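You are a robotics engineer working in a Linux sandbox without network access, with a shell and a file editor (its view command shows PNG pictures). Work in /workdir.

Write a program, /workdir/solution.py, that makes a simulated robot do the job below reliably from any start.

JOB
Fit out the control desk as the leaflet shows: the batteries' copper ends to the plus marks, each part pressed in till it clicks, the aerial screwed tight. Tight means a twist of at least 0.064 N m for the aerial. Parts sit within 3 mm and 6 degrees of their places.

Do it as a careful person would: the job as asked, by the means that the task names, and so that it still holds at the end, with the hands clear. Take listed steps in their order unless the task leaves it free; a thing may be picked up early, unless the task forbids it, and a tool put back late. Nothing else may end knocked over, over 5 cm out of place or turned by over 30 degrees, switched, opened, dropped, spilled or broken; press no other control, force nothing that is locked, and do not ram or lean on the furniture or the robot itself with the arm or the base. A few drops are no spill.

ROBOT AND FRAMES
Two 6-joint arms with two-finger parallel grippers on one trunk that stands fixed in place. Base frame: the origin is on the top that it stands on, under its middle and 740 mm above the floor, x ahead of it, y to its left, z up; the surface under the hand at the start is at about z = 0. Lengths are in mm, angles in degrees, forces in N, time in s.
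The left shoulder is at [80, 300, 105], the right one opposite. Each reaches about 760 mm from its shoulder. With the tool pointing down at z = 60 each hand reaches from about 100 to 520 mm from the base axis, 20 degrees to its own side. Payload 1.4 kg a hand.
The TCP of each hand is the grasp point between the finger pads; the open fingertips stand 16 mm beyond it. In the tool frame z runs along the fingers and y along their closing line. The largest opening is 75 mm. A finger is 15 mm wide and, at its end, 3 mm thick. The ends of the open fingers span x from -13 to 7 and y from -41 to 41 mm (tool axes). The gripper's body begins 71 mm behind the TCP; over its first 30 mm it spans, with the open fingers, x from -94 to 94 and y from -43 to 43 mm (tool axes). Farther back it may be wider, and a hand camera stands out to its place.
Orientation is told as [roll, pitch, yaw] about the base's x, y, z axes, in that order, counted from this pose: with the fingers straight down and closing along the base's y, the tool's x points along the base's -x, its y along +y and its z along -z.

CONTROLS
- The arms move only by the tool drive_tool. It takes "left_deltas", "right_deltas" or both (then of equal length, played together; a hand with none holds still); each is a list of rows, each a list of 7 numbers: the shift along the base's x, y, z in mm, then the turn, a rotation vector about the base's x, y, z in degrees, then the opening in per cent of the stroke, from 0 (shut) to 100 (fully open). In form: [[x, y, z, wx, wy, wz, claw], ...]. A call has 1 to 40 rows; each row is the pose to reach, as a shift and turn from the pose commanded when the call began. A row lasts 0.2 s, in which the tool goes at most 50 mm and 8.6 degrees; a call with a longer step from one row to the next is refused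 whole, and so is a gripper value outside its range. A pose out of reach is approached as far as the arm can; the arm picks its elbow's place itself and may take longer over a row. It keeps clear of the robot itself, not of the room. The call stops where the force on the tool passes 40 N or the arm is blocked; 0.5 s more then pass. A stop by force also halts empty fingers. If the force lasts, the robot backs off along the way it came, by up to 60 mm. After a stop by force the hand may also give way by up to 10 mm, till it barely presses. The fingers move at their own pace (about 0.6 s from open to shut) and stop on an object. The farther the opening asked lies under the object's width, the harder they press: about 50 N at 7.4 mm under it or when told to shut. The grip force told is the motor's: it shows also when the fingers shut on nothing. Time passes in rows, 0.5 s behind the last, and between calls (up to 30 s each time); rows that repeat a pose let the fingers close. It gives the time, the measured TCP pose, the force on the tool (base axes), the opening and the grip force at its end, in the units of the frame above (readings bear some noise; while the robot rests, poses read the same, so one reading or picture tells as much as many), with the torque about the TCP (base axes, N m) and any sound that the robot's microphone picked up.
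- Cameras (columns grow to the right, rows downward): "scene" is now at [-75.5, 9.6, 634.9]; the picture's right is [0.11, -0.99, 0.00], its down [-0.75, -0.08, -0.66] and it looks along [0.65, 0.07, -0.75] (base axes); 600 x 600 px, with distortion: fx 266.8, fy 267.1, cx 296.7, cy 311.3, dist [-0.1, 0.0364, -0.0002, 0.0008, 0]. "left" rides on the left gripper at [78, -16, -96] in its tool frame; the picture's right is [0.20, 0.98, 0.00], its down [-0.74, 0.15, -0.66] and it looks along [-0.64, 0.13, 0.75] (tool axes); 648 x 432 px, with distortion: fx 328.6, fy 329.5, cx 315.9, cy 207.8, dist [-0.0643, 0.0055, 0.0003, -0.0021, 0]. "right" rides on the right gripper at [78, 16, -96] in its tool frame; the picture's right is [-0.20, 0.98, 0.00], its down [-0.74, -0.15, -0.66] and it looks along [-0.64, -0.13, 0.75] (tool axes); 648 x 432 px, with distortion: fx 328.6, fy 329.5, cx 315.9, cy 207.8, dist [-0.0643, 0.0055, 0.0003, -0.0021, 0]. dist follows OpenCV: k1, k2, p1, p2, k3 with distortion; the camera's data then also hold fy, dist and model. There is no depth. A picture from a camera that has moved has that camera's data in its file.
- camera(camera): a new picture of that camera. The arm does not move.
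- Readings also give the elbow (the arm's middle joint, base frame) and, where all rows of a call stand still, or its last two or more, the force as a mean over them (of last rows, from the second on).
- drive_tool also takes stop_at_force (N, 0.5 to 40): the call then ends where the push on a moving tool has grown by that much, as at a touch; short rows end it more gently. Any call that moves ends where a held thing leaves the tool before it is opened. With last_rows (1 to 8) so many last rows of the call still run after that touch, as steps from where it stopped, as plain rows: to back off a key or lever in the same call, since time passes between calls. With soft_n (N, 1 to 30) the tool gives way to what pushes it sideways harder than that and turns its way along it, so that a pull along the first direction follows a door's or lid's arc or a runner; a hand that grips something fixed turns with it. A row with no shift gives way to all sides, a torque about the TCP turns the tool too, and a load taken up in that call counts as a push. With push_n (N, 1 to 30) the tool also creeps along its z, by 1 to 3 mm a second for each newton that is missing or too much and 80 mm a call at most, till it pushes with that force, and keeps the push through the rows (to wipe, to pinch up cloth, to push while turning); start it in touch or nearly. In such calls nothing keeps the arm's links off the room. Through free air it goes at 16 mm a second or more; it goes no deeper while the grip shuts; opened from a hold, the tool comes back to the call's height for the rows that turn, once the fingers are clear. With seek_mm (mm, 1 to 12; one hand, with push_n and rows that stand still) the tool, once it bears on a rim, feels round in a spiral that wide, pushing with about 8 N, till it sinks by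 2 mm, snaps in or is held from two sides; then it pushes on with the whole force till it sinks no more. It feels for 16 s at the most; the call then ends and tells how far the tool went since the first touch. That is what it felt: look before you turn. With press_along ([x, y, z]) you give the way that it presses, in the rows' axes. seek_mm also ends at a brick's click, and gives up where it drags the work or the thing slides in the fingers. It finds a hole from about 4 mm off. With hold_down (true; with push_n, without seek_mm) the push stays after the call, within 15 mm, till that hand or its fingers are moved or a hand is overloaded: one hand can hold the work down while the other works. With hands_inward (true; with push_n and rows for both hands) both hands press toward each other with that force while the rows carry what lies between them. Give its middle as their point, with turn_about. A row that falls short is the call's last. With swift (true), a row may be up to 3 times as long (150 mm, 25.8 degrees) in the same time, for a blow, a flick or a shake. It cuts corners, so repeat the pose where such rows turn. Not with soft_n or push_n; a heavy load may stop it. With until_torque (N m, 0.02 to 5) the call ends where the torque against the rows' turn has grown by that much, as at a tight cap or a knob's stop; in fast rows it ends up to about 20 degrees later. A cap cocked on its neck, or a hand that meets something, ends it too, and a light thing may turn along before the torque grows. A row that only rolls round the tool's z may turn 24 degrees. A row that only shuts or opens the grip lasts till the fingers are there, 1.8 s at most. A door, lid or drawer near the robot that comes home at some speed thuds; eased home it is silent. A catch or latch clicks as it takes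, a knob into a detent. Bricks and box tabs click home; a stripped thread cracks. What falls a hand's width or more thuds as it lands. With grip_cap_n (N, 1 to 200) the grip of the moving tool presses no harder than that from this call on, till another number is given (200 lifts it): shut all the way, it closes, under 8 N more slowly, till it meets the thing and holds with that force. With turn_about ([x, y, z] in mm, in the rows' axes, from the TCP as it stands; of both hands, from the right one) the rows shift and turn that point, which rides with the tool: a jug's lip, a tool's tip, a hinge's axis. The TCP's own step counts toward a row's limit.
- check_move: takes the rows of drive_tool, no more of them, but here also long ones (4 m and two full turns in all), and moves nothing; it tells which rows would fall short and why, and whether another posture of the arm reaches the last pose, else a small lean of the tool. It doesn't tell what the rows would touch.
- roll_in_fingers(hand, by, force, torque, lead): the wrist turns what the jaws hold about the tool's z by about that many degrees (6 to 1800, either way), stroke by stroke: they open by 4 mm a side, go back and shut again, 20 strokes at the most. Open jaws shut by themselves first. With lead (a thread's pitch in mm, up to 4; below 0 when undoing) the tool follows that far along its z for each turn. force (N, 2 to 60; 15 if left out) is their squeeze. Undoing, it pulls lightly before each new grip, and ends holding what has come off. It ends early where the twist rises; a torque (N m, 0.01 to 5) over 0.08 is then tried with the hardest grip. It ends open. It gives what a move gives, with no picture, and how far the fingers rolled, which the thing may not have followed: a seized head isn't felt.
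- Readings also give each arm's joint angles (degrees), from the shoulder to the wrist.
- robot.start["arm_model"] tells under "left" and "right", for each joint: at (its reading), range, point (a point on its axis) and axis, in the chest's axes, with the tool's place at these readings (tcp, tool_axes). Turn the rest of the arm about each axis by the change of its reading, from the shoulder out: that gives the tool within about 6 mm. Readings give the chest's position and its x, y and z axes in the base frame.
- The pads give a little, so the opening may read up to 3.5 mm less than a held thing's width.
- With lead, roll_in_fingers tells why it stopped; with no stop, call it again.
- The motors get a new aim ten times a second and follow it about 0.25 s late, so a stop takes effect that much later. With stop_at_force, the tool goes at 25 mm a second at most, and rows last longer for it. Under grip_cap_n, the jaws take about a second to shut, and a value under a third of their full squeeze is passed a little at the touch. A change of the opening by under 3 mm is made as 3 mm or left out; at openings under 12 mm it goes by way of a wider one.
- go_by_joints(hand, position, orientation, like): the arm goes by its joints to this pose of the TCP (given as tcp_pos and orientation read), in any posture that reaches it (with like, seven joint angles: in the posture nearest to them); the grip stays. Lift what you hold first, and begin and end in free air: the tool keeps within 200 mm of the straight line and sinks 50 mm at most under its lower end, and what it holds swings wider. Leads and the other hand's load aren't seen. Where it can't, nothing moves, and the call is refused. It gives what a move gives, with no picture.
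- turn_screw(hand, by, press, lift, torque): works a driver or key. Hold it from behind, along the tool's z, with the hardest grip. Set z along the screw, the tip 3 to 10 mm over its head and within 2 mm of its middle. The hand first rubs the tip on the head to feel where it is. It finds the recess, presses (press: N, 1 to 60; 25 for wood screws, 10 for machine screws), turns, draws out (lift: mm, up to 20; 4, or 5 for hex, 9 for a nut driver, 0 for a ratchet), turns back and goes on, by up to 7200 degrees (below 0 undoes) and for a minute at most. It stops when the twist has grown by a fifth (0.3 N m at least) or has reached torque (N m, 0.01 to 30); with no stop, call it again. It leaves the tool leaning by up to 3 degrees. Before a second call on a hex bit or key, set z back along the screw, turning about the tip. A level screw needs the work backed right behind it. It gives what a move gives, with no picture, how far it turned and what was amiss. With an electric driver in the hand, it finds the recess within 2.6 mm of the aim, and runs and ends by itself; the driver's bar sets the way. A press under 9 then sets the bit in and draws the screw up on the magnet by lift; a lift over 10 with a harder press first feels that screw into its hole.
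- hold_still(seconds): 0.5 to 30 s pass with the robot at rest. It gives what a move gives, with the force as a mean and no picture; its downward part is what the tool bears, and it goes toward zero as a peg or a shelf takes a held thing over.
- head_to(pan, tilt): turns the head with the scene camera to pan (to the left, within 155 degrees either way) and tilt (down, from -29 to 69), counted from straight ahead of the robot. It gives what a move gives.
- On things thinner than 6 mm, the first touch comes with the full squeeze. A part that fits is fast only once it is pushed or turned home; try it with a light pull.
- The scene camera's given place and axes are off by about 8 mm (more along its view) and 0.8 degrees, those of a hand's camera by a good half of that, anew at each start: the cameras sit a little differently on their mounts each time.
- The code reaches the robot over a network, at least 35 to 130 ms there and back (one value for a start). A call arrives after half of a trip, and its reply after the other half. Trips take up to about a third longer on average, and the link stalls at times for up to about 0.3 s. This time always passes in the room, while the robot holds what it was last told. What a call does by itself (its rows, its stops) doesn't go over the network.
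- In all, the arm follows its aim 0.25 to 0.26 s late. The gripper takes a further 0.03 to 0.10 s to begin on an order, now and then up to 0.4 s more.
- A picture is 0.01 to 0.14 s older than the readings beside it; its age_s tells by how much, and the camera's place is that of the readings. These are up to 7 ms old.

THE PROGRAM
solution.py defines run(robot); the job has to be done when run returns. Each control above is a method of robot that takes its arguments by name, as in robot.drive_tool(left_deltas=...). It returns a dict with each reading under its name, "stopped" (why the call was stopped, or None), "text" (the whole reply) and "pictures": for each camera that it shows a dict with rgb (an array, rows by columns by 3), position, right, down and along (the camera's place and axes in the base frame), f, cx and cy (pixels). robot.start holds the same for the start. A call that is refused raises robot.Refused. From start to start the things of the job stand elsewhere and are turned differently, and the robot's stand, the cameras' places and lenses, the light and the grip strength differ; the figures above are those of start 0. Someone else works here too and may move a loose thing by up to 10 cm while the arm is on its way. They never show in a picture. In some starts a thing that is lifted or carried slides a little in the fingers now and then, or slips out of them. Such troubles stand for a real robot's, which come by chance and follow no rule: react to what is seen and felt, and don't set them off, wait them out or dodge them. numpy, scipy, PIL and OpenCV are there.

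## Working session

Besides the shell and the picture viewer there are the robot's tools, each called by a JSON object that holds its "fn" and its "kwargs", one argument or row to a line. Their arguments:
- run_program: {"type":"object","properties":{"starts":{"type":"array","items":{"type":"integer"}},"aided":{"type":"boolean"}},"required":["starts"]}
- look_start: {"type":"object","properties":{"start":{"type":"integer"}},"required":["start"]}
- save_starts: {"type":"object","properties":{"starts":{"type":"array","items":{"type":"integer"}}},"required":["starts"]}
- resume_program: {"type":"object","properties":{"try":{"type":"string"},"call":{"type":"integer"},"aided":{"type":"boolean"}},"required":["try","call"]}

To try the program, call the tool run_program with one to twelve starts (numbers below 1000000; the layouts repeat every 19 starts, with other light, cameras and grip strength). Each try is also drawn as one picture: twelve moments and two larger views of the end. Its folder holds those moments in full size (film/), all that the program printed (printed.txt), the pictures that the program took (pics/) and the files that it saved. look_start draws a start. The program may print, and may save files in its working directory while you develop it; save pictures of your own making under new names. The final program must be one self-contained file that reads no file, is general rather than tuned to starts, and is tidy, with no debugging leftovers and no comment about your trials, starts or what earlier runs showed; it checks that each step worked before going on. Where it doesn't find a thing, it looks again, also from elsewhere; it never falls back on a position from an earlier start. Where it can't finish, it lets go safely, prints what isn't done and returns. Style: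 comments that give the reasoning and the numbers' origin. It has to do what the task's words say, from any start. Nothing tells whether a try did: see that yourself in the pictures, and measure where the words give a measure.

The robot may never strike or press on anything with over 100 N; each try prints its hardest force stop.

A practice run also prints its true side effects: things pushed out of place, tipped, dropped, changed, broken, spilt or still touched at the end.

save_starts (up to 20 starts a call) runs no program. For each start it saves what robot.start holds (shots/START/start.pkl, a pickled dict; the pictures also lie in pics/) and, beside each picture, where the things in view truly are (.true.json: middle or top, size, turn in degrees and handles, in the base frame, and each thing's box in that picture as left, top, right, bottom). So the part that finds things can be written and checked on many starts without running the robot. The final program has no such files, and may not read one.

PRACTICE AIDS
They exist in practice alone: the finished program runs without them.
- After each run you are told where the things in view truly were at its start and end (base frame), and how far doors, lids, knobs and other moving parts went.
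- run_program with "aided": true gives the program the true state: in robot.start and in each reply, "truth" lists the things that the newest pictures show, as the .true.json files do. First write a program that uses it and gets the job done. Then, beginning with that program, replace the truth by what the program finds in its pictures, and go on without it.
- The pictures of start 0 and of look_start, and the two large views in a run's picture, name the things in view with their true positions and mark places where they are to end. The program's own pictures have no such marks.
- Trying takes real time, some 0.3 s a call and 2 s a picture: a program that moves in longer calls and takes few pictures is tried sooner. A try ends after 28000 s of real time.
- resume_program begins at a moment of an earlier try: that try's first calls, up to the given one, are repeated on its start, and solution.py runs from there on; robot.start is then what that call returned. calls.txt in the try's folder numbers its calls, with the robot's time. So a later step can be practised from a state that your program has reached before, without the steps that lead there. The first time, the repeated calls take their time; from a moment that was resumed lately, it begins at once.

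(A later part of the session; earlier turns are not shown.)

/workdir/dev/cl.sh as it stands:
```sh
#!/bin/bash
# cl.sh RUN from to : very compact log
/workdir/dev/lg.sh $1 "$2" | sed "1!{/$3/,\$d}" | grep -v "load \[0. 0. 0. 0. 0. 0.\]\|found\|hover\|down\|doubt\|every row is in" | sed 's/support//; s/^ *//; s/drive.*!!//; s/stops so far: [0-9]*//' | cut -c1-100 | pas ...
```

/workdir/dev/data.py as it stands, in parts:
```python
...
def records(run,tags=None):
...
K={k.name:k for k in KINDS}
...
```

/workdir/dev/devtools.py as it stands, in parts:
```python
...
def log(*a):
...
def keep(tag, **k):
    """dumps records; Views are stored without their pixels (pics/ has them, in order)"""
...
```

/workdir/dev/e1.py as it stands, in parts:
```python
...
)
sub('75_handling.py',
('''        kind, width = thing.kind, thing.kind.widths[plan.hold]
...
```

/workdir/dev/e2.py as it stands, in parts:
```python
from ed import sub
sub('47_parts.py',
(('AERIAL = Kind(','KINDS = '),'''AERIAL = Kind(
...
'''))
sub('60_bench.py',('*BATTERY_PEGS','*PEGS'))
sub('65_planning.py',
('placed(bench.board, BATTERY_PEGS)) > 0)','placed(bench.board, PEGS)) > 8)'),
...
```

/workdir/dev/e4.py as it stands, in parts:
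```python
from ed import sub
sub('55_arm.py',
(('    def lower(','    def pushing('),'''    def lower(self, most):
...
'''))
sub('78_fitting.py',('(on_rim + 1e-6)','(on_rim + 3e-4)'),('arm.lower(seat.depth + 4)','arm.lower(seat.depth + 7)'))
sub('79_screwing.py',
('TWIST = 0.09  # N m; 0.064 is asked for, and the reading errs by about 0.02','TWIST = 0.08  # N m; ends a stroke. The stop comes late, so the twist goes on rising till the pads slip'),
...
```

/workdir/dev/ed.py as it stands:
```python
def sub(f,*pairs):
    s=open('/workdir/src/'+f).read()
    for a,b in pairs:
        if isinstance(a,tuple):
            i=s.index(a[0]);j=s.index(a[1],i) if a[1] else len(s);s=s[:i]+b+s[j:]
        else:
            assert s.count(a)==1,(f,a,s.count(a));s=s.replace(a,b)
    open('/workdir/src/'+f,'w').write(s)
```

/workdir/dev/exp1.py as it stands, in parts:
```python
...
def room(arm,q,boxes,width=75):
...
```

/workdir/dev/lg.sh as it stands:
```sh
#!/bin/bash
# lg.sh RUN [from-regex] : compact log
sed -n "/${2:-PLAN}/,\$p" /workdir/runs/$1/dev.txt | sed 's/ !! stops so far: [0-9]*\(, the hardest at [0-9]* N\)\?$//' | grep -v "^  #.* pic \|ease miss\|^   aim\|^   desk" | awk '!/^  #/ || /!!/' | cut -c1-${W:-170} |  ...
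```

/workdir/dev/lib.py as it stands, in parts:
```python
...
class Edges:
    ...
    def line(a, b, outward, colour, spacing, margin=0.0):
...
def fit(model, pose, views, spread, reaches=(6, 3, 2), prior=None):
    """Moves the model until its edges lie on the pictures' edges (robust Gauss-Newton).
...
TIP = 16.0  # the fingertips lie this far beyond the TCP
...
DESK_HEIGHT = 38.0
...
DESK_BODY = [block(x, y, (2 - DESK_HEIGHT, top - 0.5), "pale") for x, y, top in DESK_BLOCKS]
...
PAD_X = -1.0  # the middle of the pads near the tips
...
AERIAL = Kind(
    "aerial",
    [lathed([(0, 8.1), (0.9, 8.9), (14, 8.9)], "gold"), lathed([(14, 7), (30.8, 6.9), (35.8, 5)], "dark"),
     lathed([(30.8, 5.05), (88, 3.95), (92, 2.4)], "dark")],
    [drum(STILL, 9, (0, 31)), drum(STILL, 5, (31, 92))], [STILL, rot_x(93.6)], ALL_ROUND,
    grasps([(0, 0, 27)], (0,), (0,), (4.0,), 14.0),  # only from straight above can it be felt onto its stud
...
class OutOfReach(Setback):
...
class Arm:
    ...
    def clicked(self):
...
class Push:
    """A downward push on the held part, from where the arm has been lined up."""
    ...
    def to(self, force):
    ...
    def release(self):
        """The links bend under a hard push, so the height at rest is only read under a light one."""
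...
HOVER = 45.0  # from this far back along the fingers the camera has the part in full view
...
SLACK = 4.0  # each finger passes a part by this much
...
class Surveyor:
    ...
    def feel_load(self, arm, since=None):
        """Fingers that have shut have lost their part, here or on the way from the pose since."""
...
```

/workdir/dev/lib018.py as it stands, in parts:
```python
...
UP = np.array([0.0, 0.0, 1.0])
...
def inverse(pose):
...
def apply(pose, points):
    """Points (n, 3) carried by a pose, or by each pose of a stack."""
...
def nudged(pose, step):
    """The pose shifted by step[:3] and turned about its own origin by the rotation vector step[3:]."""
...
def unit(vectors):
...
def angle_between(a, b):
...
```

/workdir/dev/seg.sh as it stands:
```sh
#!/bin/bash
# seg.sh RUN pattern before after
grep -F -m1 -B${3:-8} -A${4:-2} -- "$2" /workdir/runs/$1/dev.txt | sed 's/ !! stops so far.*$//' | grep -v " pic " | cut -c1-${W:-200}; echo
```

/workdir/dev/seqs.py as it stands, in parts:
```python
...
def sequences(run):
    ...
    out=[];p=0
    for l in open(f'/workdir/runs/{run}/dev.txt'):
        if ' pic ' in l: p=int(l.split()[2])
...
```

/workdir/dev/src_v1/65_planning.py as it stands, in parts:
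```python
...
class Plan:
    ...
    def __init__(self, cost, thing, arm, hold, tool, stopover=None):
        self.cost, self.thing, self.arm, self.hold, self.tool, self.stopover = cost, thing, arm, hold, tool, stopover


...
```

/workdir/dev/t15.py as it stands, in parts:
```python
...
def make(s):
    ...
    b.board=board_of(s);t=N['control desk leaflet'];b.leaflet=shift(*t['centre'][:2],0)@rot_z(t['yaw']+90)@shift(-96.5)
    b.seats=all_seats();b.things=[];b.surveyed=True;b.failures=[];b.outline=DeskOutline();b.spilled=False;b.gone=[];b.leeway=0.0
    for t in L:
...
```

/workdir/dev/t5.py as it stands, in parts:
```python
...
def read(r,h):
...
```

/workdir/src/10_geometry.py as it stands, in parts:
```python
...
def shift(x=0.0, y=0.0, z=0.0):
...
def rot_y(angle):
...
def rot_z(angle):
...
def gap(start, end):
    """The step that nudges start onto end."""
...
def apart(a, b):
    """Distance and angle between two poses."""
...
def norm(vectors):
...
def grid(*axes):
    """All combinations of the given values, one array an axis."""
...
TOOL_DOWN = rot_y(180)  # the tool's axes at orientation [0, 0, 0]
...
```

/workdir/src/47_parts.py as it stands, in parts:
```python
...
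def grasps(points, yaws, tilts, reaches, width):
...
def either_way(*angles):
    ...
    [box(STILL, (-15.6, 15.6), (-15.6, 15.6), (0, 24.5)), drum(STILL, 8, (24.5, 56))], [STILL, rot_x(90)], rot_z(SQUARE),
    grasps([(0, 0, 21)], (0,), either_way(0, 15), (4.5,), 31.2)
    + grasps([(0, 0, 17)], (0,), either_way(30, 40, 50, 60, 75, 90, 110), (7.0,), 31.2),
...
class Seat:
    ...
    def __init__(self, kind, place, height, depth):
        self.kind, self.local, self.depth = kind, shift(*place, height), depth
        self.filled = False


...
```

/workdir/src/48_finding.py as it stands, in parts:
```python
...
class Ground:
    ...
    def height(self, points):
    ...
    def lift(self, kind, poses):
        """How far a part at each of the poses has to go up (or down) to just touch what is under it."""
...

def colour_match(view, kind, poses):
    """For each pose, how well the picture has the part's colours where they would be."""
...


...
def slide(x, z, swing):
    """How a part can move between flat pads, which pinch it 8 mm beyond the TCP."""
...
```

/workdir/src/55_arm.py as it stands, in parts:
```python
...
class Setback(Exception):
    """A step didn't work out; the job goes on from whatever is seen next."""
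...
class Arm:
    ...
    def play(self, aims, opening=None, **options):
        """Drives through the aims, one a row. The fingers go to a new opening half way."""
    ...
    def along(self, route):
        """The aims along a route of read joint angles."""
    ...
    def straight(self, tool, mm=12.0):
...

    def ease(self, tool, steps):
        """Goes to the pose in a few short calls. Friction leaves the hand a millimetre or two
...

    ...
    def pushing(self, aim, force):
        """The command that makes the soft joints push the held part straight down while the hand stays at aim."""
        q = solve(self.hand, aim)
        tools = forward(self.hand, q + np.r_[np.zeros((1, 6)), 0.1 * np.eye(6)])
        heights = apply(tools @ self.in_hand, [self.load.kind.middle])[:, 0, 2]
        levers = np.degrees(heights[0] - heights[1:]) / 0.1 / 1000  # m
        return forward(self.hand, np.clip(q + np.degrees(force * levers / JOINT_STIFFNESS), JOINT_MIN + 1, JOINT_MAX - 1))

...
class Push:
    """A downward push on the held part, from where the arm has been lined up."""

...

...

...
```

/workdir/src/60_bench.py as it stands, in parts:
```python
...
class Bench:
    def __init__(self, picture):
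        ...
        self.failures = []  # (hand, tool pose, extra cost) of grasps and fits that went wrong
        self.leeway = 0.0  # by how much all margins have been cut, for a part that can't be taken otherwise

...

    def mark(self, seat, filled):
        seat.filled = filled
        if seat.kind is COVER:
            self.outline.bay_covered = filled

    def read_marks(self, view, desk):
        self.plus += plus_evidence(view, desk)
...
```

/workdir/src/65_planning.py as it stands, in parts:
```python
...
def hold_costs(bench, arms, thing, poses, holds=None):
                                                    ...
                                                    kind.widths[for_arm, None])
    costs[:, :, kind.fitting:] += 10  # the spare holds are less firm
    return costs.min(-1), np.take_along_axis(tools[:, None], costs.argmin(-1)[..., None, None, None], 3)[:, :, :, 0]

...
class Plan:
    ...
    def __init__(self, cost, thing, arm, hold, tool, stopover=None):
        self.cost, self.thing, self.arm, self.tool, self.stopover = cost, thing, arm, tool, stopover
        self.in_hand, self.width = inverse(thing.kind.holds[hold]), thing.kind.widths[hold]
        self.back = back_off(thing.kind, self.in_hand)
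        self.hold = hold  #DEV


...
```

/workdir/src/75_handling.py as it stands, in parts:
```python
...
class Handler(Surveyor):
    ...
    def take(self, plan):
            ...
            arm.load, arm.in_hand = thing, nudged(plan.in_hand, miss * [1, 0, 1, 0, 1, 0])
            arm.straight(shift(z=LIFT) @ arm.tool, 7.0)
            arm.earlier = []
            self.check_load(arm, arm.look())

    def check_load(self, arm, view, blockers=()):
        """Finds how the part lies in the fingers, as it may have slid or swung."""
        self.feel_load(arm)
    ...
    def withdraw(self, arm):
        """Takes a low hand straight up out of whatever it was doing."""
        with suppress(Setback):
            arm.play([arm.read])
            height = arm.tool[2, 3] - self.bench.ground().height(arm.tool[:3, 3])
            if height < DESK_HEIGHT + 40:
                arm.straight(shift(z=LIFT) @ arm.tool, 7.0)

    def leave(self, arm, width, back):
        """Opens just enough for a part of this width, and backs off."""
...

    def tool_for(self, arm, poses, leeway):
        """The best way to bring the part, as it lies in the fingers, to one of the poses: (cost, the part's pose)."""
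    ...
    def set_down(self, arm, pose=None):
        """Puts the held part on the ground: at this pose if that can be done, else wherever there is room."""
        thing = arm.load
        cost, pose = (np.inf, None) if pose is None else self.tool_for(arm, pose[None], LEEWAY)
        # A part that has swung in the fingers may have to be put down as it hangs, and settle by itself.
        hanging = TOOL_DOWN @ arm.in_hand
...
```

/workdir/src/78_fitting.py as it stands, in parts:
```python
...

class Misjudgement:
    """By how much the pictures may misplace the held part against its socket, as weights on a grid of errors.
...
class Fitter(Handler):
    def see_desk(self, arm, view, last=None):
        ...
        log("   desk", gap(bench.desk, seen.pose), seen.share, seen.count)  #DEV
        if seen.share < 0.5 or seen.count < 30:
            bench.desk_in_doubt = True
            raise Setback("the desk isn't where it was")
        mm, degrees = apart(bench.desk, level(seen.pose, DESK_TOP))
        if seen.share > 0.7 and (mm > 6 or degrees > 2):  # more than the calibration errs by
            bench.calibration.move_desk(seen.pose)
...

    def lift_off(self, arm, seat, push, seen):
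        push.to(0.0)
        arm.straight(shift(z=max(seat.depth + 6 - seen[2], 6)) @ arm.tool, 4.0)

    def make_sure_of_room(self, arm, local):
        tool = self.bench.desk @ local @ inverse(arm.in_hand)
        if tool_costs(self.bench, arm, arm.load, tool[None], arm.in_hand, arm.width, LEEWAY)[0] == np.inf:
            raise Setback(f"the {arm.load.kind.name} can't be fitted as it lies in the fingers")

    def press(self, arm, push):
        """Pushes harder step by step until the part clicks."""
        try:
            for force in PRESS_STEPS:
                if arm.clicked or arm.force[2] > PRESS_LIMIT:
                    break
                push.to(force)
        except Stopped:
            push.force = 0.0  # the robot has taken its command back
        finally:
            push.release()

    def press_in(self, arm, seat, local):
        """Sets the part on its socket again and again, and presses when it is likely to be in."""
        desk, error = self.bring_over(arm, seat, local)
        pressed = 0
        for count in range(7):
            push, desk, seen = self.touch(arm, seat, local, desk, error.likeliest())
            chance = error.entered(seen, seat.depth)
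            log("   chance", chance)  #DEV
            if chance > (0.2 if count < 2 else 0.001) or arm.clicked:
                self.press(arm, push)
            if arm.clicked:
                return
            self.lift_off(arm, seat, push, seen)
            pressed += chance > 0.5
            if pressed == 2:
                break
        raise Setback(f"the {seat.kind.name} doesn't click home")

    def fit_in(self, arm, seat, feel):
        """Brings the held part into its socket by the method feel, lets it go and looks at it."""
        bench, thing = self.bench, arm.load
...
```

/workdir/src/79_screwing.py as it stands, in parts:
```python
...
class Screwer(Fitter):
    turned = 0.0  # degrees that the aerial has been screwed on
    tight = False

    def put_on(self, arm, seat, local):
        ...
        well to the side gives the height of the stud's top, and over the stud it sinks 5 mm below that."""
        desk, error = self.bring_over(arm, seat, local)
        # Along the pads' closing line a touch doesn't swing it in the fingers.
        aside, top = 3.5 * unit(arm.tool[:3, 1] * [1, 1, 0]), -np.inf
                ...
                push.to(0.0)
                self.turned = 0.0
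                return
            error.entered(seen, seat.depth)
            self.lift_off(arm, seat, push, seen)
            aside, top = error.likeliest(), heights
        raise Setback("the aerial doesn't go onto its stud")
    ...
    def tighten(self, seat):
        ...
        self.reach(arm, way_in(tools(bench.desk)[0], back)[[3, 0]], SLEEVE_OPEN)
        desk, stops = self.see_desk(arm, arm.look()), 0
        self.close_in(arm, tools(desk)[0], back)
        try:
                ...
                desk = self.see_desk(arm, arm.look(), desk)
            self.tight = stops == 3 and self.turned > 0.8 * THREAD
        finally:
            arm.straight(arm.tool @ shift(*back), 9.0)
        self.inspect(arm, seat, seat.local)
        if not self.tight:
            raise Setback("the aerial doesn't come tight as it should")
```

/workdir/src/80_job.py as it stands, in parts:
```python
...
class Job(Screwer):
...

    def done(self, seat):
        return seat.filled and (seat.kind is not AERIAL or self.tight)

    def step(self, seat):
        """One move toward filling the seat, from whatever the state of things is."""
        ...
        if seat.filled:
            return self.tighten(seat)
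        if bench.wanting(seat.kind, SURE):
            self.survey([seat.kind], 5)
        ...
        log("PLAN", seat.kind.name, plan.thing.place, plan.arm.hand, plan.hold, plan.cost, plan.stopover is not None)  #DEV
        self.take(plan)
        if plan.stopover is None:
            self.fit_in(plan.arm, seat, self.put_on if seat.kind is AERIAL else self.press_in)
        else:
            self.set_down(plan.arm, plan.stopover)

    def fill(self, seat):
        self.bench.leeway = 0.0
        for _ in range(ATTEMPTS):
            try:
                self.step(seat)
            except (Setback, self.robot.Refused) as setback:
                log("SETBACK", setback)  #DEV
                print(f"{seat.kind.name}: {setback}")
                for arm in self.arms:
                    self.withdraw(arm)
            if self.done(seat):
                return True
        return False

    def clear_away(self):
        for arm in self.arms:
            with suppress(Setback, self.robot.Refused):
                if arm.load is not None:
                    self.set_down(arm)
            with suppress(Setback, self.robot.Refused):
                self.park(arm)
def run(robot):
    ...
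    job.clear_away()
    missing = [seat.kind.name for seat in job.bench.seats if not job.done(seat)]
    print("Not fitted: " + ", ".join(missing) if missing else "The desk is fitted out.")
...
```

```bash
cd /workdir; cat /tmp/t34.out; cat > dev/t43.py <<'E'
# first in-hand error against the rise at the hover
from data import *
import lib018
rows=[]
for run in sorted(os.path.basename(r) for r in glob.glob('/workdir/runs/018*')):
    R=records(run,('hover','load'));L=open(f'/workdir/runs/{run}/dev.txt').read().split('\n')
    loads={k['view'].n:k for t,k in R if t=='load'};hov={k['view'].n:k for t,k in R if t=='hover'}
    rise=None;p=0
    for l in L:
        if ' pic ' in l: p=int(l.split()[2])
        if l.startswith('   hover'): rise=float(l.split()[-1]);h=hov[p]
        if l.startswith('   load') and rise is not None and p in loads:
            g=np.array(l[l.index('[')+1:l.index(']')].split(),float);k=loads[p];kind=K[k['kind']];T=k['tool']
            ih=inverse(T)@k['pose'];old=nudged(ih,-g)
            pin=apply(inverse(ih),[(0,0,10)])
            e=T[:3,:3]@(apply(ih,pin)-apply(old,pin))[0]
            ray=unit(apply(h['pose'],[kind.middle])[0]-h['view'].eye);hor=unit(ray*[1,1,0])
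            rows.append((k['kind'],rise,e[2],e@hor,ray[2],angle_between(T[:3,2],-UP)));rise=None
for n in list(K)+['all']:
    a=np.array([r[1:] for r in rows if r[0]==n or n=='all'])
    A=np.c_[a[:,0],np.ones(len(a))]
    out=[]
    for c in (1,2):
        s=np.linalg.lstsq(A,a[:,c],rcond=None)[0];out.append(f'slope {s[0]:.2f} off {s[1]:.2f} sd {a[:,c].std():.2f}->{(a[:,c]-A@s).std():.2f}')
    print(n,len(a),'rise %.1f+-%.1f'%(a[:,0].mean(),a[:,0].std()),'| up',out[0],'| along',out[1])
E
cd dev; python3 t43.py
```

```text
battery 60 rise -0.2+-1.6 | up slope -0.25 off 0.72 sd 0.95->0.87 | along slope -0.06 off -0.63 sd 0.74->0.74
battery cover 12 rise -4.4+-1.3 | up slope -0.06 off -0.17 sd 0.56->0.55 | along slope 0.09 off 0.39 sd 1.63->1.63
radio module 25 rise -0.1+-1.9 | up slope -0.00 off -0.04 sd 0.61->0.61 | along slope -0.00 off 0.51 sd 0.85->0.85
trim knob 12 rise 0.8+-1.9 | up slope 0.03 off -0.25 sd 0.28->0.28 | along slope -0.08 off 0.26 sd 0.38->0.36
arming plug 27 rise -0.3+-2.1 | up slope 0.22 off 0.21 sd 0.93->0.81 | along slope -0.14 off 0.01 sd 0.94->0.89
joystick module 103 rise -2.6+-2.1 | up slope -0.36 off 0.33 sd 1.31->1.07 | along slope 0.05 off 0.08 sd 0.99->0.99
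aerial 17 rise -0.8+-0.9 | up slope -0.30 off -0.81 sd 1.13->1.10 | along slope 0.41 off -0.09 sd 1.14->1.07
all 256 rise -1.4+-2.3 | up slope -0.22 off 0.37 sd 1.23->1.12 | along slope -0.02 off -0.15 sd 1.01->1.01
```

```bash
cd /workdir; cat /tmp/t34.out; cat > dev/t44.py <<'E'
import glob,sys,numpy as np,collections
D=collections.defaultdict(list)
for f in sorted(glob.glob(f'/workdir/runs/{sys.argv[1]}*/dev.txt')):
    for l in open(f):
        if l.startswith('PLAN'): kind=l[5:l.index('[')].strip()
        if l.startswith('   seated'): D[kind].append(np.array(l.replace('[',' ').replace(']',' ').split()[1:9],float))
for k,a in D.items():
    a=np.array(a);p=lambda x:np.percentile(x,[0,10,50,90,100]).round(1).tolist()
    print(k[:9],len(a),'z',p(a[:,2]),'tilt max',np.hypot(a[:,3],a[:,4]).max().round(1),'share',p(a[:,6]),'col',p(a[:,7]))
E
python3 dev/t44.py 018; dev/seg.sh 018_start53 "isn't where" 7 2; grep -h -B1 "isn't where" runs/018*/dev.txt | grep desk | grep -v SETB
```

```text
battery 48 z [-2.7, -2.2, -1.4, -0.3, 0.4] tilt max 2.5 share [0.6, 0.6, 0.7, 0.8, 0.9] col [0.5, 0.6, 0.9, 0.9, 1.0]
battery c 12 z [-1.8, -1.0, -0.2, 0.3, 0.3] tilt max 2.1 share [0.7, 0.8, 0.8, 0.8, 0.9] col [0.5, 0.5, 0.7, 1.0, 1.0]
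radio mod 12 z [0.0, 0.0, 0.4, 0.6, 0.9] tilt max 2.0 share [0.8, 0.8, 0.9, 1.0, 1.0] col [0.7, 0.7, 0.8, 0.9, 1.0]
trim knob 12 z [-0.6, -0.6, -0.4, 0.1, 0.4] tilt max 0.9 share [0.9, 0.9, 1.0, 1.0, 1.0] col [1.0, 1.0, 1.0, 1.0, 1.0]
arming pl 12 z [-2.4, -1.8, 0.2, 1.7, 1.8] tilt max 1.8 share [0.6, 0.6, 0.7, 0.9, 0.9] col [0.5, 0.5, 0.5, 0.5, 0.5]
joystick  18 z [-1.0, -0.9, 0.4, 1.4, 1.6] tilt max 2.6 share [0.8, 0.9, 0.9, 1.0, 1.0] col [0.7, 0.8, 0.9, 0.9, 1.0]
aerial 15 z [-1.1, -0.5, 1.1, 4.0, 4.6] tilt max 2.0 share [0.1, 0.7, 0.8, 0.8, 0.9] col [0.2, 0.5, 0.7, 0.7, 0.7]
   desk [ 0.2  0.6  6.2 -1.9 -0.8 -0. ] 0.88 45.57
   load [0. 0. 0. 0. 0. 0.] support 0.88 w 30.0
  #773 drive l 2r [ 0.4 -0.3  7.9 -1.6 -0.9 -0.1  0. ] t 926.5 [307.6 -53.1  79.8] [  2.4 -13.5 -67.7] [ 5.3 -8.2 -5.7] 30.0
  #774 drive l 2r [ 0.3 -1.4 10.3 -2.2 -1.3 -0.1  0. ] t 927.5 [305.7 -51.   88.3] [  2.7 -15.  -67.8] [ 3.  -3.9 -7.5] 30.0
    ease miss [ 2.2 -4.   2.9 -1.2 -0.6 -0.1]
   desk [ -1.8 -15.5 -17.1  -5.5  -1.2   0. ] 0.35 25.77
SETBACK the desk isn't where it was
  #776 drive l 1r [ -4.6   6.7 -29.    4.2   2.7   0.2   0. ] t 928.6 [306.  -51.7  85.8] [  2.5 -14.6 -67.8] [-1.5  2.3 -1.1] 30.0
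  #777 drive l 5r [ 0.3 -0.6 32.5  0.3  0.3 -0.1  0. ] t 930.2 [305.1 -48.7 117.7] [  2.5 -14.3 -67.8] [-1.9  2.  -1.3] 30.0

   desk [-1.2 -1.3 -0.5 -0.2  0.3 -0.2] 1.0 27.0
   desk [-0.2 -0.  -3.1 -0.5  0.3 -0.3] 0.88 28.0
   desk [-1.5 -1.2 -0.5 -0.3  0.4 -0.1] 1.0 25.0
   desk [-1.1 -1.5 -0.5 -0.3  0.4 -0.1] 1.0 26.0
   desk [-0.8  0.1 -0.1 -0.2  0.4  0. ] 1.0 28.0
   desk [-0.2 -1.   0.4  0.9  0.1  0.4] 0.63 28.37
   desk [-5.2  8.8 -5.5 -4.3 -3.6 -1.5] 0.78 29.76
   desk [ -1.8 -15.5 -17.1  -5.5  -1.2   0. ] 0.35 25.77
   desk [-1.1  2.   1.5 -0.   0.2  0.2] 0.99 29.79
   desk [ 2.3 -1.1 -8.4  3.1 -0.   6.6] 0.2 17.15
   desk [-1.3  1.2  2.3 -1.7 -4.4  0. ] 0.49 55.47
   desk [-8.9 -6.4 10.2 -0.2  4.6 -0.6] 0.5 68.63
   desk [23.3 11.3  8.7 -3.  -3.  -0.6] 0.22 23.57
```

```bash
cd /workdir/dev; cat > /tmp/e.py <<'E'
from ed import sub
sub('47_parts.py',
("grasps([(0, 0, 21)], (0,), either_way(0, 15), (4.5,), 31.2)","grasps([(0, 0, 23)], (0,), either_way(0, 15), (4.5,), 31.2)"),
("        self.filled = False\n","        self.filled = False  # its part is in the socket\n        self.home = False  # and has clicked, or is tight\n        self.presses = 0  # with the fingertips, without a click\n"))
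sub('55_arm.py',
("push the held part straight down while the hand stays at aim.","push the held part, or the fingertips, straight down while the hand stays at aim."),
("        heights = apply(tools @ self.in_hand, [self.load.kind.middle])[:, 0, 2]\n",
"        point = [TIP * UP] if self.load is None else apply(self.in_hand, [self.load.kind.middle])\n        heights = apply(tools, point)[:, 0, 2]\n"),
("A downward push on the held part, from","A downward push, from"))
sub('60_bench.py',
("        self.leeway = 0.0  # by how","        self.mishaps = 0.0  # for each hold on the kind of part in hand, an extra cost for what has gone wrong with it\n        self.leeway = 0.0  # by how"),
('''    def mark(self, seat, filled):
        seat.filled = filled
''','''    def mark(self, seat, filled):
        seat.filled, seat.home, seat.presses = filled, False, 0
'''),
('''    def read_marks(''','''    def empty(self, seat):
        """The seat's part has to be looked for anew."""
        self.mark(seat, False)
        self.spilled = True
        self.gone.append((self.desk @ seat.local)[:3, 3])

    def read_marks('''))
sub('65_planning.py',
("    costs[:, :, kind.fitting:] += 10  # the spare holds are less firm\n",
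"    costs += (bench.mishaps + 10 * (np.arange(len(kind.holds)) >= kind.fitting))[:, None]  # the spare holds are less firm\n"),
("        self.hold = hold  #DEV\n",""),
("self.cost, self.thing, self.arm, self.tool, self.stopover = cost, thing, arm, tool, stopover","self.cost, self.thing, self.arm, self.hold, self.tool, self.stopover = cost, thing, arm, hold, tool, stopover"))
sub('75_handling.py',
("            arm.straight(shift(z=LIFT) @ arm.tool, 7.0)\n            arm.earlier = []\n",
'''            arm.earlier = []
            if not arm.rise(LIFT):
                self.let_go(arm)
                raise Setback(f"the {thing.kind.name} sticks fast")
'''),
(("        with suppress(Setback):\n            arm.play([arm.read])","    def leave("),
'''        with suppress(Setback):
            if arm.tool[2, 3] - self.bench.ground().height(arm.tool[:3, 3]) < DESK_HEIGHT + 40 and not arm.rise(LIFT) and arm.load is not None:
                self.let_go(arm)

'''),
(("    def tool_for(",None),
'''    def tool_for(self, arm, poses, leeway, swings=(0,)):
        """The best way to bring the part, as it lies in the fingers, to one of the poses: (cost, the part's pose).

        swings: by how much it may come to lean there, about the fingers' closing line.
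        """
        poses = (poses[:, None] @ arm.load.kind.twins).reshape(-1, 4, 4)
        for swing in swings if len(poses) else ():
            tools = poses @ inverse(slide(0, 0, swing) @ arm.in_hand)
            costs = tool_costs(self.bench, arm, arm.load, tools, arm.in_hand, arm.width, leeway)
            if costs.min() < np.inf:
                return costs.min(), tools[costs.argmin()] @ arm.in_hand
        return np.inf, None

    def set_down(self, arm, planned=None):
        """Puts the held part on the ground: at the planned pose if that can be done, else wherever there is room."""
        thing, swings = arm.load, either_way(0, 3.5, 7)  # even the aerial rights itself from twice that
        pose = None if planned is None else self.tool_for(arm, planned[None], LEEWAY / 2, swings)[1]
        as_planned = planned is None or pose is not None
        # A part that has swung in the fingers may have to be put down as it hangs, and settle by itself.
        hanging = TOOL_DOWN @ arm.in_hand
        hanging[:3, 3] -= apply(hanging, [thing.kind.middle])[0]
        hanging[2, 3] += 6 - apply(hanging, thing.kind.shape.corners)[:, 2].min()
        for rest in [*thing.kind.steady, hanging]:
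            if pose is None:
                pose = self.tool_for(arm, free_placements(self.bench, thing, rest, 6), LEEWAY / 2, swings[:1] + swings[-2:])[1]
        if pose is None:
            raise Setback(f"there is nowhere to set the {thing.kind.name} down")
        tool, in_hand = pose @ inverse(arm.in_hand), arm.in_hand
        with self.trying(arm, tool):
            self.reach(arm, shift(z=[LIFT, 0]) @ tool)
            with suppress(Setback):  # a part that can't be made out in the fingers has to be put down all the more
                self.check_load(arm, arm.look())
            self.feel_load(arm)
            if arm.in_hand is not in_hand and self.tool_for(arm, pose[None], LEEWAY)[0] < np.inf:
                tool = pose @ inverse(arm.in_hand)
            arm.straight(shift(z=8 + max(self.bench.ground().lift(thing.kind, tool @ arm.in_hand), 0)) @ tool, 8.0)
            arm.lower(24)
            log("   down", gap(pose, arm.tool @ arm.in_hand), "as planned" * as_planned)  #DEV
            self.let_go(arm)
        thing.pose, thing.range = settled(thing.kind, thing.pose, self.bench.ground()), np.inf
        self.bench.absorb(arm.look())
        if not as_planned:
            raise Setback(f"the {thing.kind.name} couldn't be set down as planned")
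'''))
sub('48_finding.py',
('''def colour_match(''','''def settled(kind, pose, ground):
    """How a part comes to lie that is let go at this pose: in the nearest of its rests."""
    ups = (np.array(kind.rests)[:, None] @ kind.twins)[..., 2, :3].reshape(-1, 3)  # in the part's own frame
    turn = Rotation.align_vectors([pose[2, :3]], [ups[np.argmax(ups @ pose[2, :3])]])[0]
    pose = pose @ nudged(shift(*kind.centre), np.r_[0, 0, 0, turn.as_rotvec(degrees=True)]) @ shift(*-kind.centre)
    return shift(z=ground.lift(kind, pose)) @ pose


def colour_match('''))
sub('55_arm.py',
('''    def ease(self''','''    def rise(self, height, mm=7.0):
        """Goes straight up, and tells whether the hand did rise. A part that holds it down would drag the desk along."""
        start = self.tool
        with suppress(Stopped):
            self.straight(shift(z=height) @ start, mm)
        return (self.tool - start)[2, 3] > 0.5 * height - 3

    def ease(self'''))
E
PYTHONPATH=. python3 /tmp/e.py; cat /tmp/t34.out
```

```text
(no output)
```

```bash
cd /workdir/dev; cat > /tmp/e.py <<'E'
from ed import sub
sub('75_handling.py',
("        tool, in_hand = pose @ inverse(arm.in_hand), arm.in_hand\n","        tool = pose @ inverse(arm.in_hand)\n"),
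("            if arm.in_hand is not in_hand and self.tool_for(arm, pose[None], LEEWAY)[0] < np.inf:\n","            if self.has_room(arm, pose):\n"),
("    def tool_for(",'''    def has_room(self, arm, pose):
        """Whether the hand can bring the part, as it lies in the fingers, to this pose."""
        return tool_costs(self.bench, arm, arm.load, (pose @ inverse(arm.in_hand))[None], arm.in_hand, arm.width, LEEWAY)[0] < np.inf

    def tool_for('''),
('''        """The best way to bring the part, as it lies in the fingers, to one of the poses: (cost, the part's pose).

        swings: by how much it may come to lean there, about the fingers' closing line.
''','''        """Of these poses and their twins, the one to which the hand can best bring the part; None if there is none.

        swings: by how much the part may come to lean there, about the fingers' closing line.
'''),
("return costs.min(), tools[costs.argmin()] @ arm.in_hand\n        return np.inf, None","return tools[costs.argmin()] @ arm.in_hand\n        return None"),
("def tool_for(","def best_pose("),
("self.tool_for(arm, planned[None], LEEWAY / 2, swings)[1]","self.best_pose(arm, planned[None], LEEWAY / 2, swings)"),
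("self.tool_for(arm, free_placements(self.bench, thing, rest, 6), LEEWAY / 2, swings[:1] + swings[-2:])[1]","self.best_pose(arm, free_placements(self.bench, thing, rest, 6), LEEWAY / 2, either_way(0, 7))"),
("thing, swings = arm.load, either_way(0, 3.5, 7)  # even the aerial rights itself from twice that\n        pose = None if planned is None else self.best_pose(arm, planned[None], LEEWAY / 2, swings)",
 "thing = arm.load\n        # Even the standing aerial rights itself from twice such a lean.\n        pose = None if planned is None else self.best_pose(arm, planned[None], LEEWAY / 2, either_way(0, 3.5, 7))"))
sub('78_fitting.py',
('''        if seen.share < 0.5 or seen.count < 30:
''','''        if seen.share < np.interp(seen.count, [12, 13, 30], [1.1, 0.8, 0.5]):  # a close view shows few of its edges
'''),
("        if seen.share > 0.7 and (mm","        if seen.share > 0.7 and seen.count > 40 and (mm"),
(("    def lift_off(",None),
'''    def lift_off(self, arm, seat, push, seen):
        push.to(0.0)
        if not arm.rise(max(seat.depth + 6 - seen[2], 6), 4.0):
            raise Setback(f"the {seat.kind.name} sticks in its socket")

    def make_sure_of_room(self, arm, local):
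        if not self.has_room(arm, self.bench.desk @ local):
            raise Setback(f"the {arm.load.kind.name} can't be fitted as it lies in the fingers")

    def press(self, arm, push, steps=PRESS_STEPS):
        """Pushes harder step by step until the part clicks."""
        try:
            for force in steps:
                if arm.clicked or arm.force[2] > PRESS_LIMIT:
                    break
                push.to(force)
        except Stopped:
            push.force = 0.0  # the robot has taken its command back
        finally:
            push.release()

    def press_in(self, arm, seat, local):
        """Sets the part on its socket again and again till it is in, and presses when that is likely."""
        desk, error = self.bring_over(arm, seat, local)
        for count in range(7):
            push, desk, seen = self.touch(arm, seat, local, desk, error.likeliest())
            chance = error.entered(seen, seat.depth)
            log("   chance", chance)  #DEV
            if chance > (0.2 if count < 2 else 0.001) and not arm.clicked and not NOPRESS:
                with suppress(OutOfReach):  # on the rim, a hard push would swing it in the fingers
                    self.press(arm, push, PRESS_STEPS if chance > 0.2 else PRESS_STEPS[:2])
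            if arm.clicked:
                return
            if push.rest[2, 3] < np.inf and chance > (0.2 if count < 2 else 0.001):
                desk = self.sight(arm, desk)
                seen = gap(desk @ local, arm.load.pose)
                log("   pressed", seen)  #DEV
                if in_socket(seat, seen):
                    return
            self.lift_off(arm, seat, push, seen)
        raise Setback(f"the {seat.kind.name} doesn't go into its socket")

    def fit_in(self, arm, seat, feel):
        """Brings the held part into its socket by the method feel, lets it go and looks at it."""
        bench, thing = self.bench, arm.load
        pose = self.best_pose(arm, (bench.desk @ seat.local)[None], LEEWAY)
        if pose is None:
            raise Setback(f"the {seat.kind.name} can't be fitted as it lies in the fingers")
        tool = pose @ inverse(arm.in_hand)
        arm.sounds.clear()
        with self.trying(arm, tool):
            try:
                feel(arm, seat, inverse(bench.desk) @ pose)
            except Setback:
                over_socket = apart(arm.tool, tool)[0] < 60
                if arm.load is None:
                    bench.mark(seat, over_socket)  # it may have dropped in; the next step looks at that
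                    raise
                if not over_socket or not arm.clicked and arm.rise(LIFT):  # a part that is fast has to be let go there
                    raise
        bench.mark(seat, True)
        bench.things.remove(thing)
        seat.home = arm.clicked and seat.kind is not AERIAL
        self.let_go(arm)
        self.inspect(arm, seat)

    def inspect(self, arm, seat):
        """Checks, with the hand clear, that the part is on its seat. Gives the desk as seen, and the part's fit."""
        view = arm.look()
        desk = self.see_desk(arm, view)
        view.blockers = [(DESK_BODY, desk)]
        found = max((fit(seat.kind.shape, shift(z=high) @ desk @ seat.local, [view], [0.7, 0.7, 4, 2, 2, 2], (8, 5, 3, 2))
                     for high in ([0] if seat.home else [0, seat.depth / 2])), key=lambda each: each.share)
        log("   seated", gap(desk @ seat.local, found.pose), found.share, colour_match(view, seat.kind, found.pose))  #DEV
        keep("seated", view=view, kind=seat.kind.name, pose=found.pose, desk=desk, width=arm.width, tool=arm.tool)  #DEV
        if found.share + colour_match(view, seat.kind, found.pose) < 0.55:  # a part that is there gives 1 or more
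            self.bench.empty(seat)
            raise Setback(f"the {seat.kind.name} isn't in its seat")
        return desk, found

    def press_home(self, seat):
        """Presses with the shut fingertips on a part that is in its socket, but hasn't clicked."""
        bench = self.bench
        yaw, tilt = grid(np.arange(0, 360, 30), either_way(0, 15, 30))
        tips = seat.local @ shift(z=seat.kind.shape.top) @ rot_z(yaw) @ rot_y(tilt) @ TOOL_DOWN @ shift(-PAD_X, 0, -TIP)
        costs = np.array([tool_costs(bench, arm, seat, bench.desk @ tips, inverse(tips) @ seat.local, -2 * SLACK) for arm in self.arms])
        if costs.min() == np.inf:
            bench.failures.clear()
            raise Setback(f"neither hand can press on the {seat.kind.name}")
        side, best = np.unravel_index(costs.argmin(), costs.shape)
        arm, tip = self.arms[side], tips[best]
        log("PRESS", seat.kind.name, arm.hand, yaw[best], tilt[best], costs.min())  #DEV
        with self.trying(arm, bench.desk @ tip):
            self.reach(arm, shift(z=[HOVER, 0]) @ bench.desk @ tip, 0.0)
            desk, found = self.inspect(arm, seat)
            high = max(gap(desk @ seat.local, found.pose)[2], 0)
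            arm.sounds.clear()
            arm.straight(shift(z=high + 16) @ desk @ tip)
            arm.ease(shift(z=high + 4) @ desk @ tip, 3)
            arm.lower(high + 12)
            try:
                self.press(arm, Push(arm))
            finally:
                seat.home = arm.clicked
            arm.rise(HOVER)
            desk, found = self.inspect(arm, seat)
            seat.presses += 1
            if not seat.home and seat.presses < 3:
                raise Setback(f"the {seat.kind.name} doesn't click")
        if not seat.home:
            if found.share < 0.55 or gap(desk @ seat.local, found.pose)[2] > 2.5:
                bench.empty(seat)
                raise Setback(f"the {seat.kind.name} doesn't sit right")
            print(f"No click was heard from the {seat.kind.name}, but it sits as deep as it should.")
            seat.home = True
'''),
('''class Misjudgement:''','''NOPRESS = False  #DEV

def in_socket(seat, seen):
    """Whether a part that is seen this far from its seat (shift and turn) is in the socket."""
    return norm(seen[:2]) < 2.5 and seen[2] < seat.depth - 3 and norm(seen[3:]) < 6


class Misjudgement:'''))
sub('78_fitting.py',
(("            if chance > (0.2 if count < 2 else 0.001) and not","            self.lift_off(arm, seat, push, seen)\n        raise"),
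'''            if chance > (0.2 if count < 2 else 0.001) or arm.clicked:
                with suppress(OutOfReach):  # on the rim, a hard push would swing it in the fingers
                    if NOPRESS: raise OutOfReach("")  #DEV
                    self.press(arm, push, PRESS_STEPS if chance > 0.2 else PRESS_STEPS[:2])
                if arm.clicked:
                    return
                desk = self.sight(arm, desk)
                seen = gap(desk @ local, arm.load.pose)
                log("   pressed", seen)  #DEV
                if in_socket(seat, seen):
                    return push.release()
'''))
sub('79_screwing.py',
("    tight = False\n",""),
("        desk, stops = self.see_desk(arm, arm.look()), 0\n","        desk, stops = self.inspect(arm, seat)[0], 0\n"),
("            self.tight = stops","            seat.home = stops"),
("        self.inspect(arm, seat, seat.local)\n        if not self.tight:","        self.inspect(arm, seat)\n        if not seat.home:"),
("                self.turned = 0.0\n",""),
("        desk, error = self.bring_over(arm, seat, local)\n","        self.turned = 0.0\n        desk, error = self.bring_over(arm, seat, local)\n"))
sub('80_job.py',
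(("    def done(","    def step("),""),
("            return self.tighten(seat)\n","            return self.tighten(seat) if seat.kind is AERIAL else self.press_home(seat)\n"),
(("        self.take(plan)\n","    def clear_away"),
'''        try:
            self.take(plan)
            if plan.stopover is None:
                self.fit_in(plan.arm, seat, self.put_on if seat.kind is AERIAL else self.press_in)
            else:
                self.set_down(plan.arm, plan.stopover)
        except Setback as setback:
            bench.mishaps[plan.hold] += 3 if isinstance(setback, OutOfReach) else 12
            raise

    def fill(self, seat):
        """Goes on till the seat's part is home, or till the attempts are used up."""
        self.bench.leeway, self.bench.mishaps, attempts = 0.0, np.zeros(len(seat.kind.holds)), 0
        while not seat.home and attempts < ATTEMPTS:
            attempts += 1
            try:
                self.step(seat)
            except (Setback, self.robot.Refused) as setback:
                log("SETBACK", setback)  #DEV
                print(f"{seat.kind.name}: {setback}")
                attempts -= 0.75 * isinstance(setback, OutOfReach)  # nothing has been moved for such a try
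                for arm in self.arms:
                    self.withdraw(arm)
        return seat.home

'''),
("if not job.done(seat)]","if not seat.home]"))
E
PYTHONPATH=. python3 /tmp/e.py; cat /tmp/t34.out; sed -i 's/b.leeway=0.0/b.leeway=0.0/; s/        o=seat.kind.name\[:3\]+.:./&;b.mishaps=0.0/' t15.py; grep -n mishaps t15.py; ps aux | grep t34 | head -3
```

```text
26:        o=seat.kind.name[:3]+':';b.mishaps=0.0
```

```bash
cd /workdir; cat runs/0*/dev.txt | grep '!!' | sed 's/.*!! //; s/stops so far: [0-9]*\(, the hardest at [0-9]* N\)\? *//' | sed 's/[-0-9.]\+/N/g; s/left\|right/H/g' | cut -c1-230 | sort | uniq -c | sort -rn | head -24; cat /tmp/t34.out
```

```text
   4199 
    178 heard: snap
    148 every row is in reach
     79 stopped in row N (H hand): the torque grew by the amount asked; the commanded pose is now the measured one
     23 heard: snap 
     20 stopped in row N (H hand): the force on the tool passed its limit at N N (the readings are from after the stop); the commanded pose is now the measured one
     13 H hand would fall short: row N (row N: the arm would meet the robot's body; short by N mm and N degrees; another posture of the arm reaches the last pose)
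     11 H hand out of reach, approached as far as the arm can: row N (row N: the arm would meet the robot's body; short by N mm and N degrees)
      7 H hand out of reach, approached as far as the arm can: row N (row N: the arm would meet the robot's body; short by N mm and N degrees) 
      7 H hand out of reach, approached as far as the arm can: row N (row N: the arm would meet the other arm; short by N mm and N degrees)
      6 stopped in row N (H hand): the arm was blocked; the commanded pose is now the measured one
      6 fingers rolled: N strokes: N
      6 H hand out of reach, approached as far as the arm can: row N (row N: joint N at its end (N is at the shoulder); short by N mm and N degrees) 
      5 fingers rolled: N strokes: N stopped: the jaws are shut, and hold nothing
      4 the H forearm leant on something, up to N N
      4 H hand would fall short: row N, N (row N: the arm would meet the robot's body; short by N mm and N degrees; no clear posture reaches the last pose from here; it does with the tool turned by [N, N, N] degrees about the base axes)
      3 H hand would fall short: row N (row N: the arm would meet the robot's body; short by N mm and N degrees; no clear posture reaches the last pose from here; it does with the tool turned by [N, N, N] degrees about the base axes)
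      2 the H tool went since the first touch: [N, N, N]
      2 stopped in row N (H hand): the held thing H the tool; the commanded pose is now the measured one
      2 stopped in row N (H hand): the force on the tool changed by as much as was asked; the commanded pose now lies on the row's line, as far along as the tool got
      2 H hand would fall short: row N, N, N, N (row N: the arm would meet the robot's body; short by N mm and N degrees; no clear posture reaches the last pose from here; it does with the tool turned by [N, N, N] degrees about the base a
      2 H hand would fall short: row N, N (row N: joint N at its end (N is at the shoulder); short by N mm and N degrees; another posture of the arm reaches the last pose)
      1 stopped in row N (H hand): the arm was blocked (hand on something outside); the commanded pose is now the measured one
      1 stopped in row N (H hand): the arm was blocked (arm near the robot's body); the commanded pose is now the measured one
```

```bash
cd /workdir/dev; cat > /tmp/e.py <<'E'
from ed import sub
sub('78_fitting.py',
("                    return push.release()\n","                    return\n"),
(("                over_socket = apart","        bench.mark(seat, True)"),
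'''                away = apart(arm.tool, tool)[0]
                if arm.width < 2:
                    bench.mark(seat, away < 60)  # it may have dropped in; the next step looks at that
                    raise
                if away > 25 or not arm.clicked and arm.rise(LIFT):  # a part that is fast has to be let go there
                    raise
'''),
("                    if NOPRESS: raise","                    if NOPRESS(arm): raise"),
("NOPRESS = False  #DEV\n\n","NOPRESS = lambda arm: int(abs(arm.calibration.state[18]) * 1000 + len(arm.load.kind.name)) % 2 == 0  #DEV\n"))
sub('75_handling.py',
(" < DESK_HEIGHT + 40 and not arm.rise(LIFT) and arm.load is not None:\n                self.let_go(arm)\n"," < DESK_HEIGHT + 40:\n                arm.rise(LIFT)\n"),
("            if not arm.rise(LIFT):\n","            if not arm.rise(LIFT):\n                self.feel_load(arm)\n"))
E
PYTHONPATH=. python3 /tmp/e.py; cd ..; dev/cl.sh 018_start55 "PLAN joystick" "zzzz" | grep -A30 -m1 "PLAN aerial" | cut -c1-700 | head -12; cat /tmp/t34.out
```

```text
PLAN aerial [339.8 321.2 55.1] left 0 5.89 False|load [-0.9 -0.4 -0.3 0.4 -3.9 0.1] 0.46 w 12.5|load [-0.5 -0.1 0.5 -0.1 -0.2 0. ] 0.66 w 12.5|touch [ 1.4 7.8 7.2 -0.3 6.1 -0.7] of 8 z 90.27|load [-1.3 -0.1 -2.3 -0.2 -1.9 -0. ] 0.5 w 12.5|touch [-0. -1.2 4.1 0.1 -1. 0.1] of 8 z 91.63|load [-0.3 0.1 -0.5 -0. -0.2 -0. ] 0.57 w 12.5|load [-0.2 0.1 -0.4 -0. -0.3 -0. ] 0.67 w 12.5|touch [ 4.3 5.7 10. -0.1 5.8 0.2] of 8 z 89.8|load [ 1. -0. 0.4 -0.1 1.6 -0. ] 0.53 w 12.5|load [2.5 0. 0.3 0. 1.9 0. ] 0.71 w 12.5|#1328 left hand out of reach, approached as far a|SETBACK the arm fell short of a pose|load [-1.1 0.1 -0.6 -0. -0.9 -0. ] 0.29 w 12.5
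PLAN aerial [337.9 132.4 55.1] left 0 7.0 False|load [ 0. 0.8 -0.1 -0.5 0.2 0.1] 0.33 w 12.5|touch [-4.7 7.4 -7.2 -0. -0.3 -0.3] of 8 z 90.16|touch [-0.2 -0.3 0.9 -0.3 3. -0. ] of 8 z 95.62|load [-1.1 -0.2 1.8 -0. -5.3 0. ] 0.52 w 12.2|load [ 0.9 -0.1 -1.5 -0. 4.6 0. ] 0.56 w 12.2|load [-1.1 -0.1 1.6 -0.1 -4.5 -0. ] 0.51 w 12.2|touch [-1.4 -3.4 5.6 2.7 3.2 0.3] of 8 z 92.46|SETBACK the desk isn't where it was|scene again [185. -14.7 57.3] 0.6
PLAN aerial [307.8 150.3 55.1] left 0 7.38 False|load [0.1 0.2 0.4 0. 0. 0. ] 0.42 w 12.2|load [-0.1 -0. 0.2 0.1 -0.1 0. ] 0.58 w 12.2|load [ 0.1 0. -0.2 -0.1 0.1 -0. ] 0.42 w 12.2|touch [ 2. 5.1 7. -0.9 5.5 -0.4] of 8 z 91.84|load [-0.1 -0. 0.2 0.1 -0.1 0. ] 0.55 w 12.2|load [ 0.1 0. -0.2 -0.1 0.1 -0. ] 0.49 w 12.2|touch [-0.3 -0.3 2.4 -0.3 0.2 0.2] of 8 z 93.45|load [-0.1 -0. 0.2 0.1 -0.1 0. ] 0.49 w 12.2|load [ 0.1 0. -0.2 -0.1 0.1 -0. ] 0.42 w 12.2|touch [-0.1 -0.3 2.7 -0.2 -0.1 0.1] of 8 z 93.46|touch [-0.4 -0.6 2.8 -0.6 0.5 0. ] of 8 z 93.63|load [-0.1 -0. 0.2 0.1 -0.1 0. ] 0.48 w 12.2|touch [11.2 1.1 1.4 1.3 5.9 0.3] of 8 z 92.18|touch [ 9.2 1.4 1.6 1.9 7.1 -0.1] of 8 z 92.0|load [ 0.
PLAN aerial [247.1 176.9 55.1] left 0 6.38 False|load [-3.6 0.3 -0.8 1.3 -0.9 -0. ] 0.56 w 12.5|load [ 1. -0.3 5.7 -0.2 1.2 -0. ] 0.7 w 12.5|load [ 1.1 -0.1 0.8 -0.3 1.7 0. ] 0.63 w 12.2|touch [-1.6 6. -7.7 0. 1.6 -0.3] of 8 z 89.97|load [-1.1 0.1 -0.8 0.3 -1.7 -0. ] 0.44 w 12.2|touch [ 1. 2.1 -4. 1.7 4.5 -0.3] of 8 z 85.07|SETBACK the aerial can't be fitted as it lies in the fingers|load [ 1.9 -0. -2.8 -0.4 2.3 0. ] 0.38 w 12.2
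PLAN aerial [243.3 193.9 55. ] left 0 27.36 False|load [-0.8 0. -0.1 -0.1 -0.3 0. ] 0.36 w 12.5|touch [ 4.3 -2.8 1.3 -1. 3.2 0.1] of 8 z 92.1|touch [0.4 1.3 4.1 0. 4.2 0.4] of 8 z 92.67|touch [ 1.4 -5.7 0.6 -1.8 2.5 0.1] of 8 z 92.53|touch [ 0.9 3.8 10.9 2. 5.6 0.3] of 8 z 92.6|touch [-0.3 0.4 3.6 -0. 0. 0.1] of 8 z 93.99|touch [ 2.9 -3.7 4.3 -2.4 3.2 -0.6] of 8 z 92.06|touch [ 0.5 1.6 11.6 1.1 6.3 -0.2] of 8 z 92.02|touch [-0.5 -0.3 10.2 -0.1 -0.3 0.1] of 8 z 91.91|SETBACK the aerial doesn't go onto its stud|load [-0.8 -0. 0.5 0.2 -1.6 0. ] 0.36 w 12.5
PLAN aerial [334.6 134.3 55.1] left 0 31.56 False|load [-0.2 -0.5 0.5 0.7 -3. 0.1] 0.55 w 12.5|load [-0.1 -0. 0.2 -0.1 0.3 -0. ] 0.65 w 12.5|touch [ 3.3 7. 5.2 -0.9 5.6 -0.2] of 8 z 91.06|load [-2.8 0.1 -0.4 0.1 -0.7 0. ] 0.47 w 12.5|touch [ 1.1 -0.5 1.9 -0.5 -0.3 -0.1] of 8 z 93.27|load [ 0.1 0.2 -0.5 -0. -0.3 -0. ] 0.62 w 12.5|load [-0.4 0. 0.5 -0.1 0.1 0. ] 0.6 w 12.5|touch [ 1.2 -0.2 1.7 -0.4 -0.3 0.2] of 8 z 92.96|load [ 0.4 -0. -0.5 0.1 -0.1 -0. ] 0.63 w 12.5|load [-0.4 0. 0.5 -0.1 0.1 0. ] 0.63 w 12.5|touch [ 3.4 1.8 7. 0.1 5.4 -0.5] of 8 z 91.58|load [ 0.1 0.2 -0.4 -0.1 0.1 -0. ] 0.68 w 12.5|load [ 0.2 0.1 -0.2 0.1 -1.8 0. ] 0.6 w 12.5|touch [ 0.1 0.2 1.7 0.2 -0.6 -0.2] of 8 z 91.1|l
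PLAN aerial [309. 147.5 55.1] left 0 32.81 False|load [ 0.4 0.3 0.6 -0.6 0.1 0. ] 0.42 w 12.5|touch [ 0.7 2.3 4.4 0.6 5.3 -0. ] of 8 z 92.72|load [-0.2 -0.1 0.2 0. -0.6 -0. ] 0.34 w 12.5|touch [ 2.3 3.1 -1.2 0.7 6.7 -0.3] of 8 z 91.73|touch [ 0.8 1.3 -3. 0. 0.5 -0.7] of 8 z 92.14|touch [ 2.1 -2.2 6.3 0.1 5.9 0.2] of 8 z 92.49|touch [ 0.9 0.3 -1.6 1.2 5.5 -0.1] of 8 z 92.08|touch [ 5. -2.5 -1. 1. 3.9 0.3] of 8 z 92.65|touch [ 4.8 -1.8 -0.9 1.2 4.1 0.2] of 8 z 92.46|touch [-0. 2. -2.8 0.1 0.4 -0.5] of 8 z 92.84|SETBACK the aerial doesn't go onto its stud
PLAN aerial [308.6 146.4 55. ] left 0 56.85 False|load [-1. -0.1 0.7 -0.4 -4.4 0.1] 0.43 w 12.5|touch [ 2.2 3.4 -0.5 -0.2 0.1 0.6] of 8 z 92.68|touch [-0.5 0. 0.3 -0.2 0. 0.4] of 8 z 92.78|touch [-2.5 1.3 -4.9 0.5 0.8 -0. ] of 8 z 87.17|seated [-0. 0.1 -0.7 -0.2 -0. 0. ] 0.08 0.21|SETBACK the aerial hasn't stayed in its seat|#2231 left hand out of reach, approached as fa
PLAN aerial [ 39.6 -50.8 47.9] right 9 236.41 True|SETBACK the aerial isn't as it was last seen
PLAN aerial [ 39.6 -50.8 47.9] right 9 255.79 True|SETBACK the aerial isn't as it was last seen
PLAN aerial [ 39.6 -50.8 47.9] right 9 260.8 True|SETBACK the aerial isn't as it was last seen
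PLAN aerial [ 39.6 -50.8 47.9] right 9 280.85 True|SETBACK the aerial isn't as it was last seen
```

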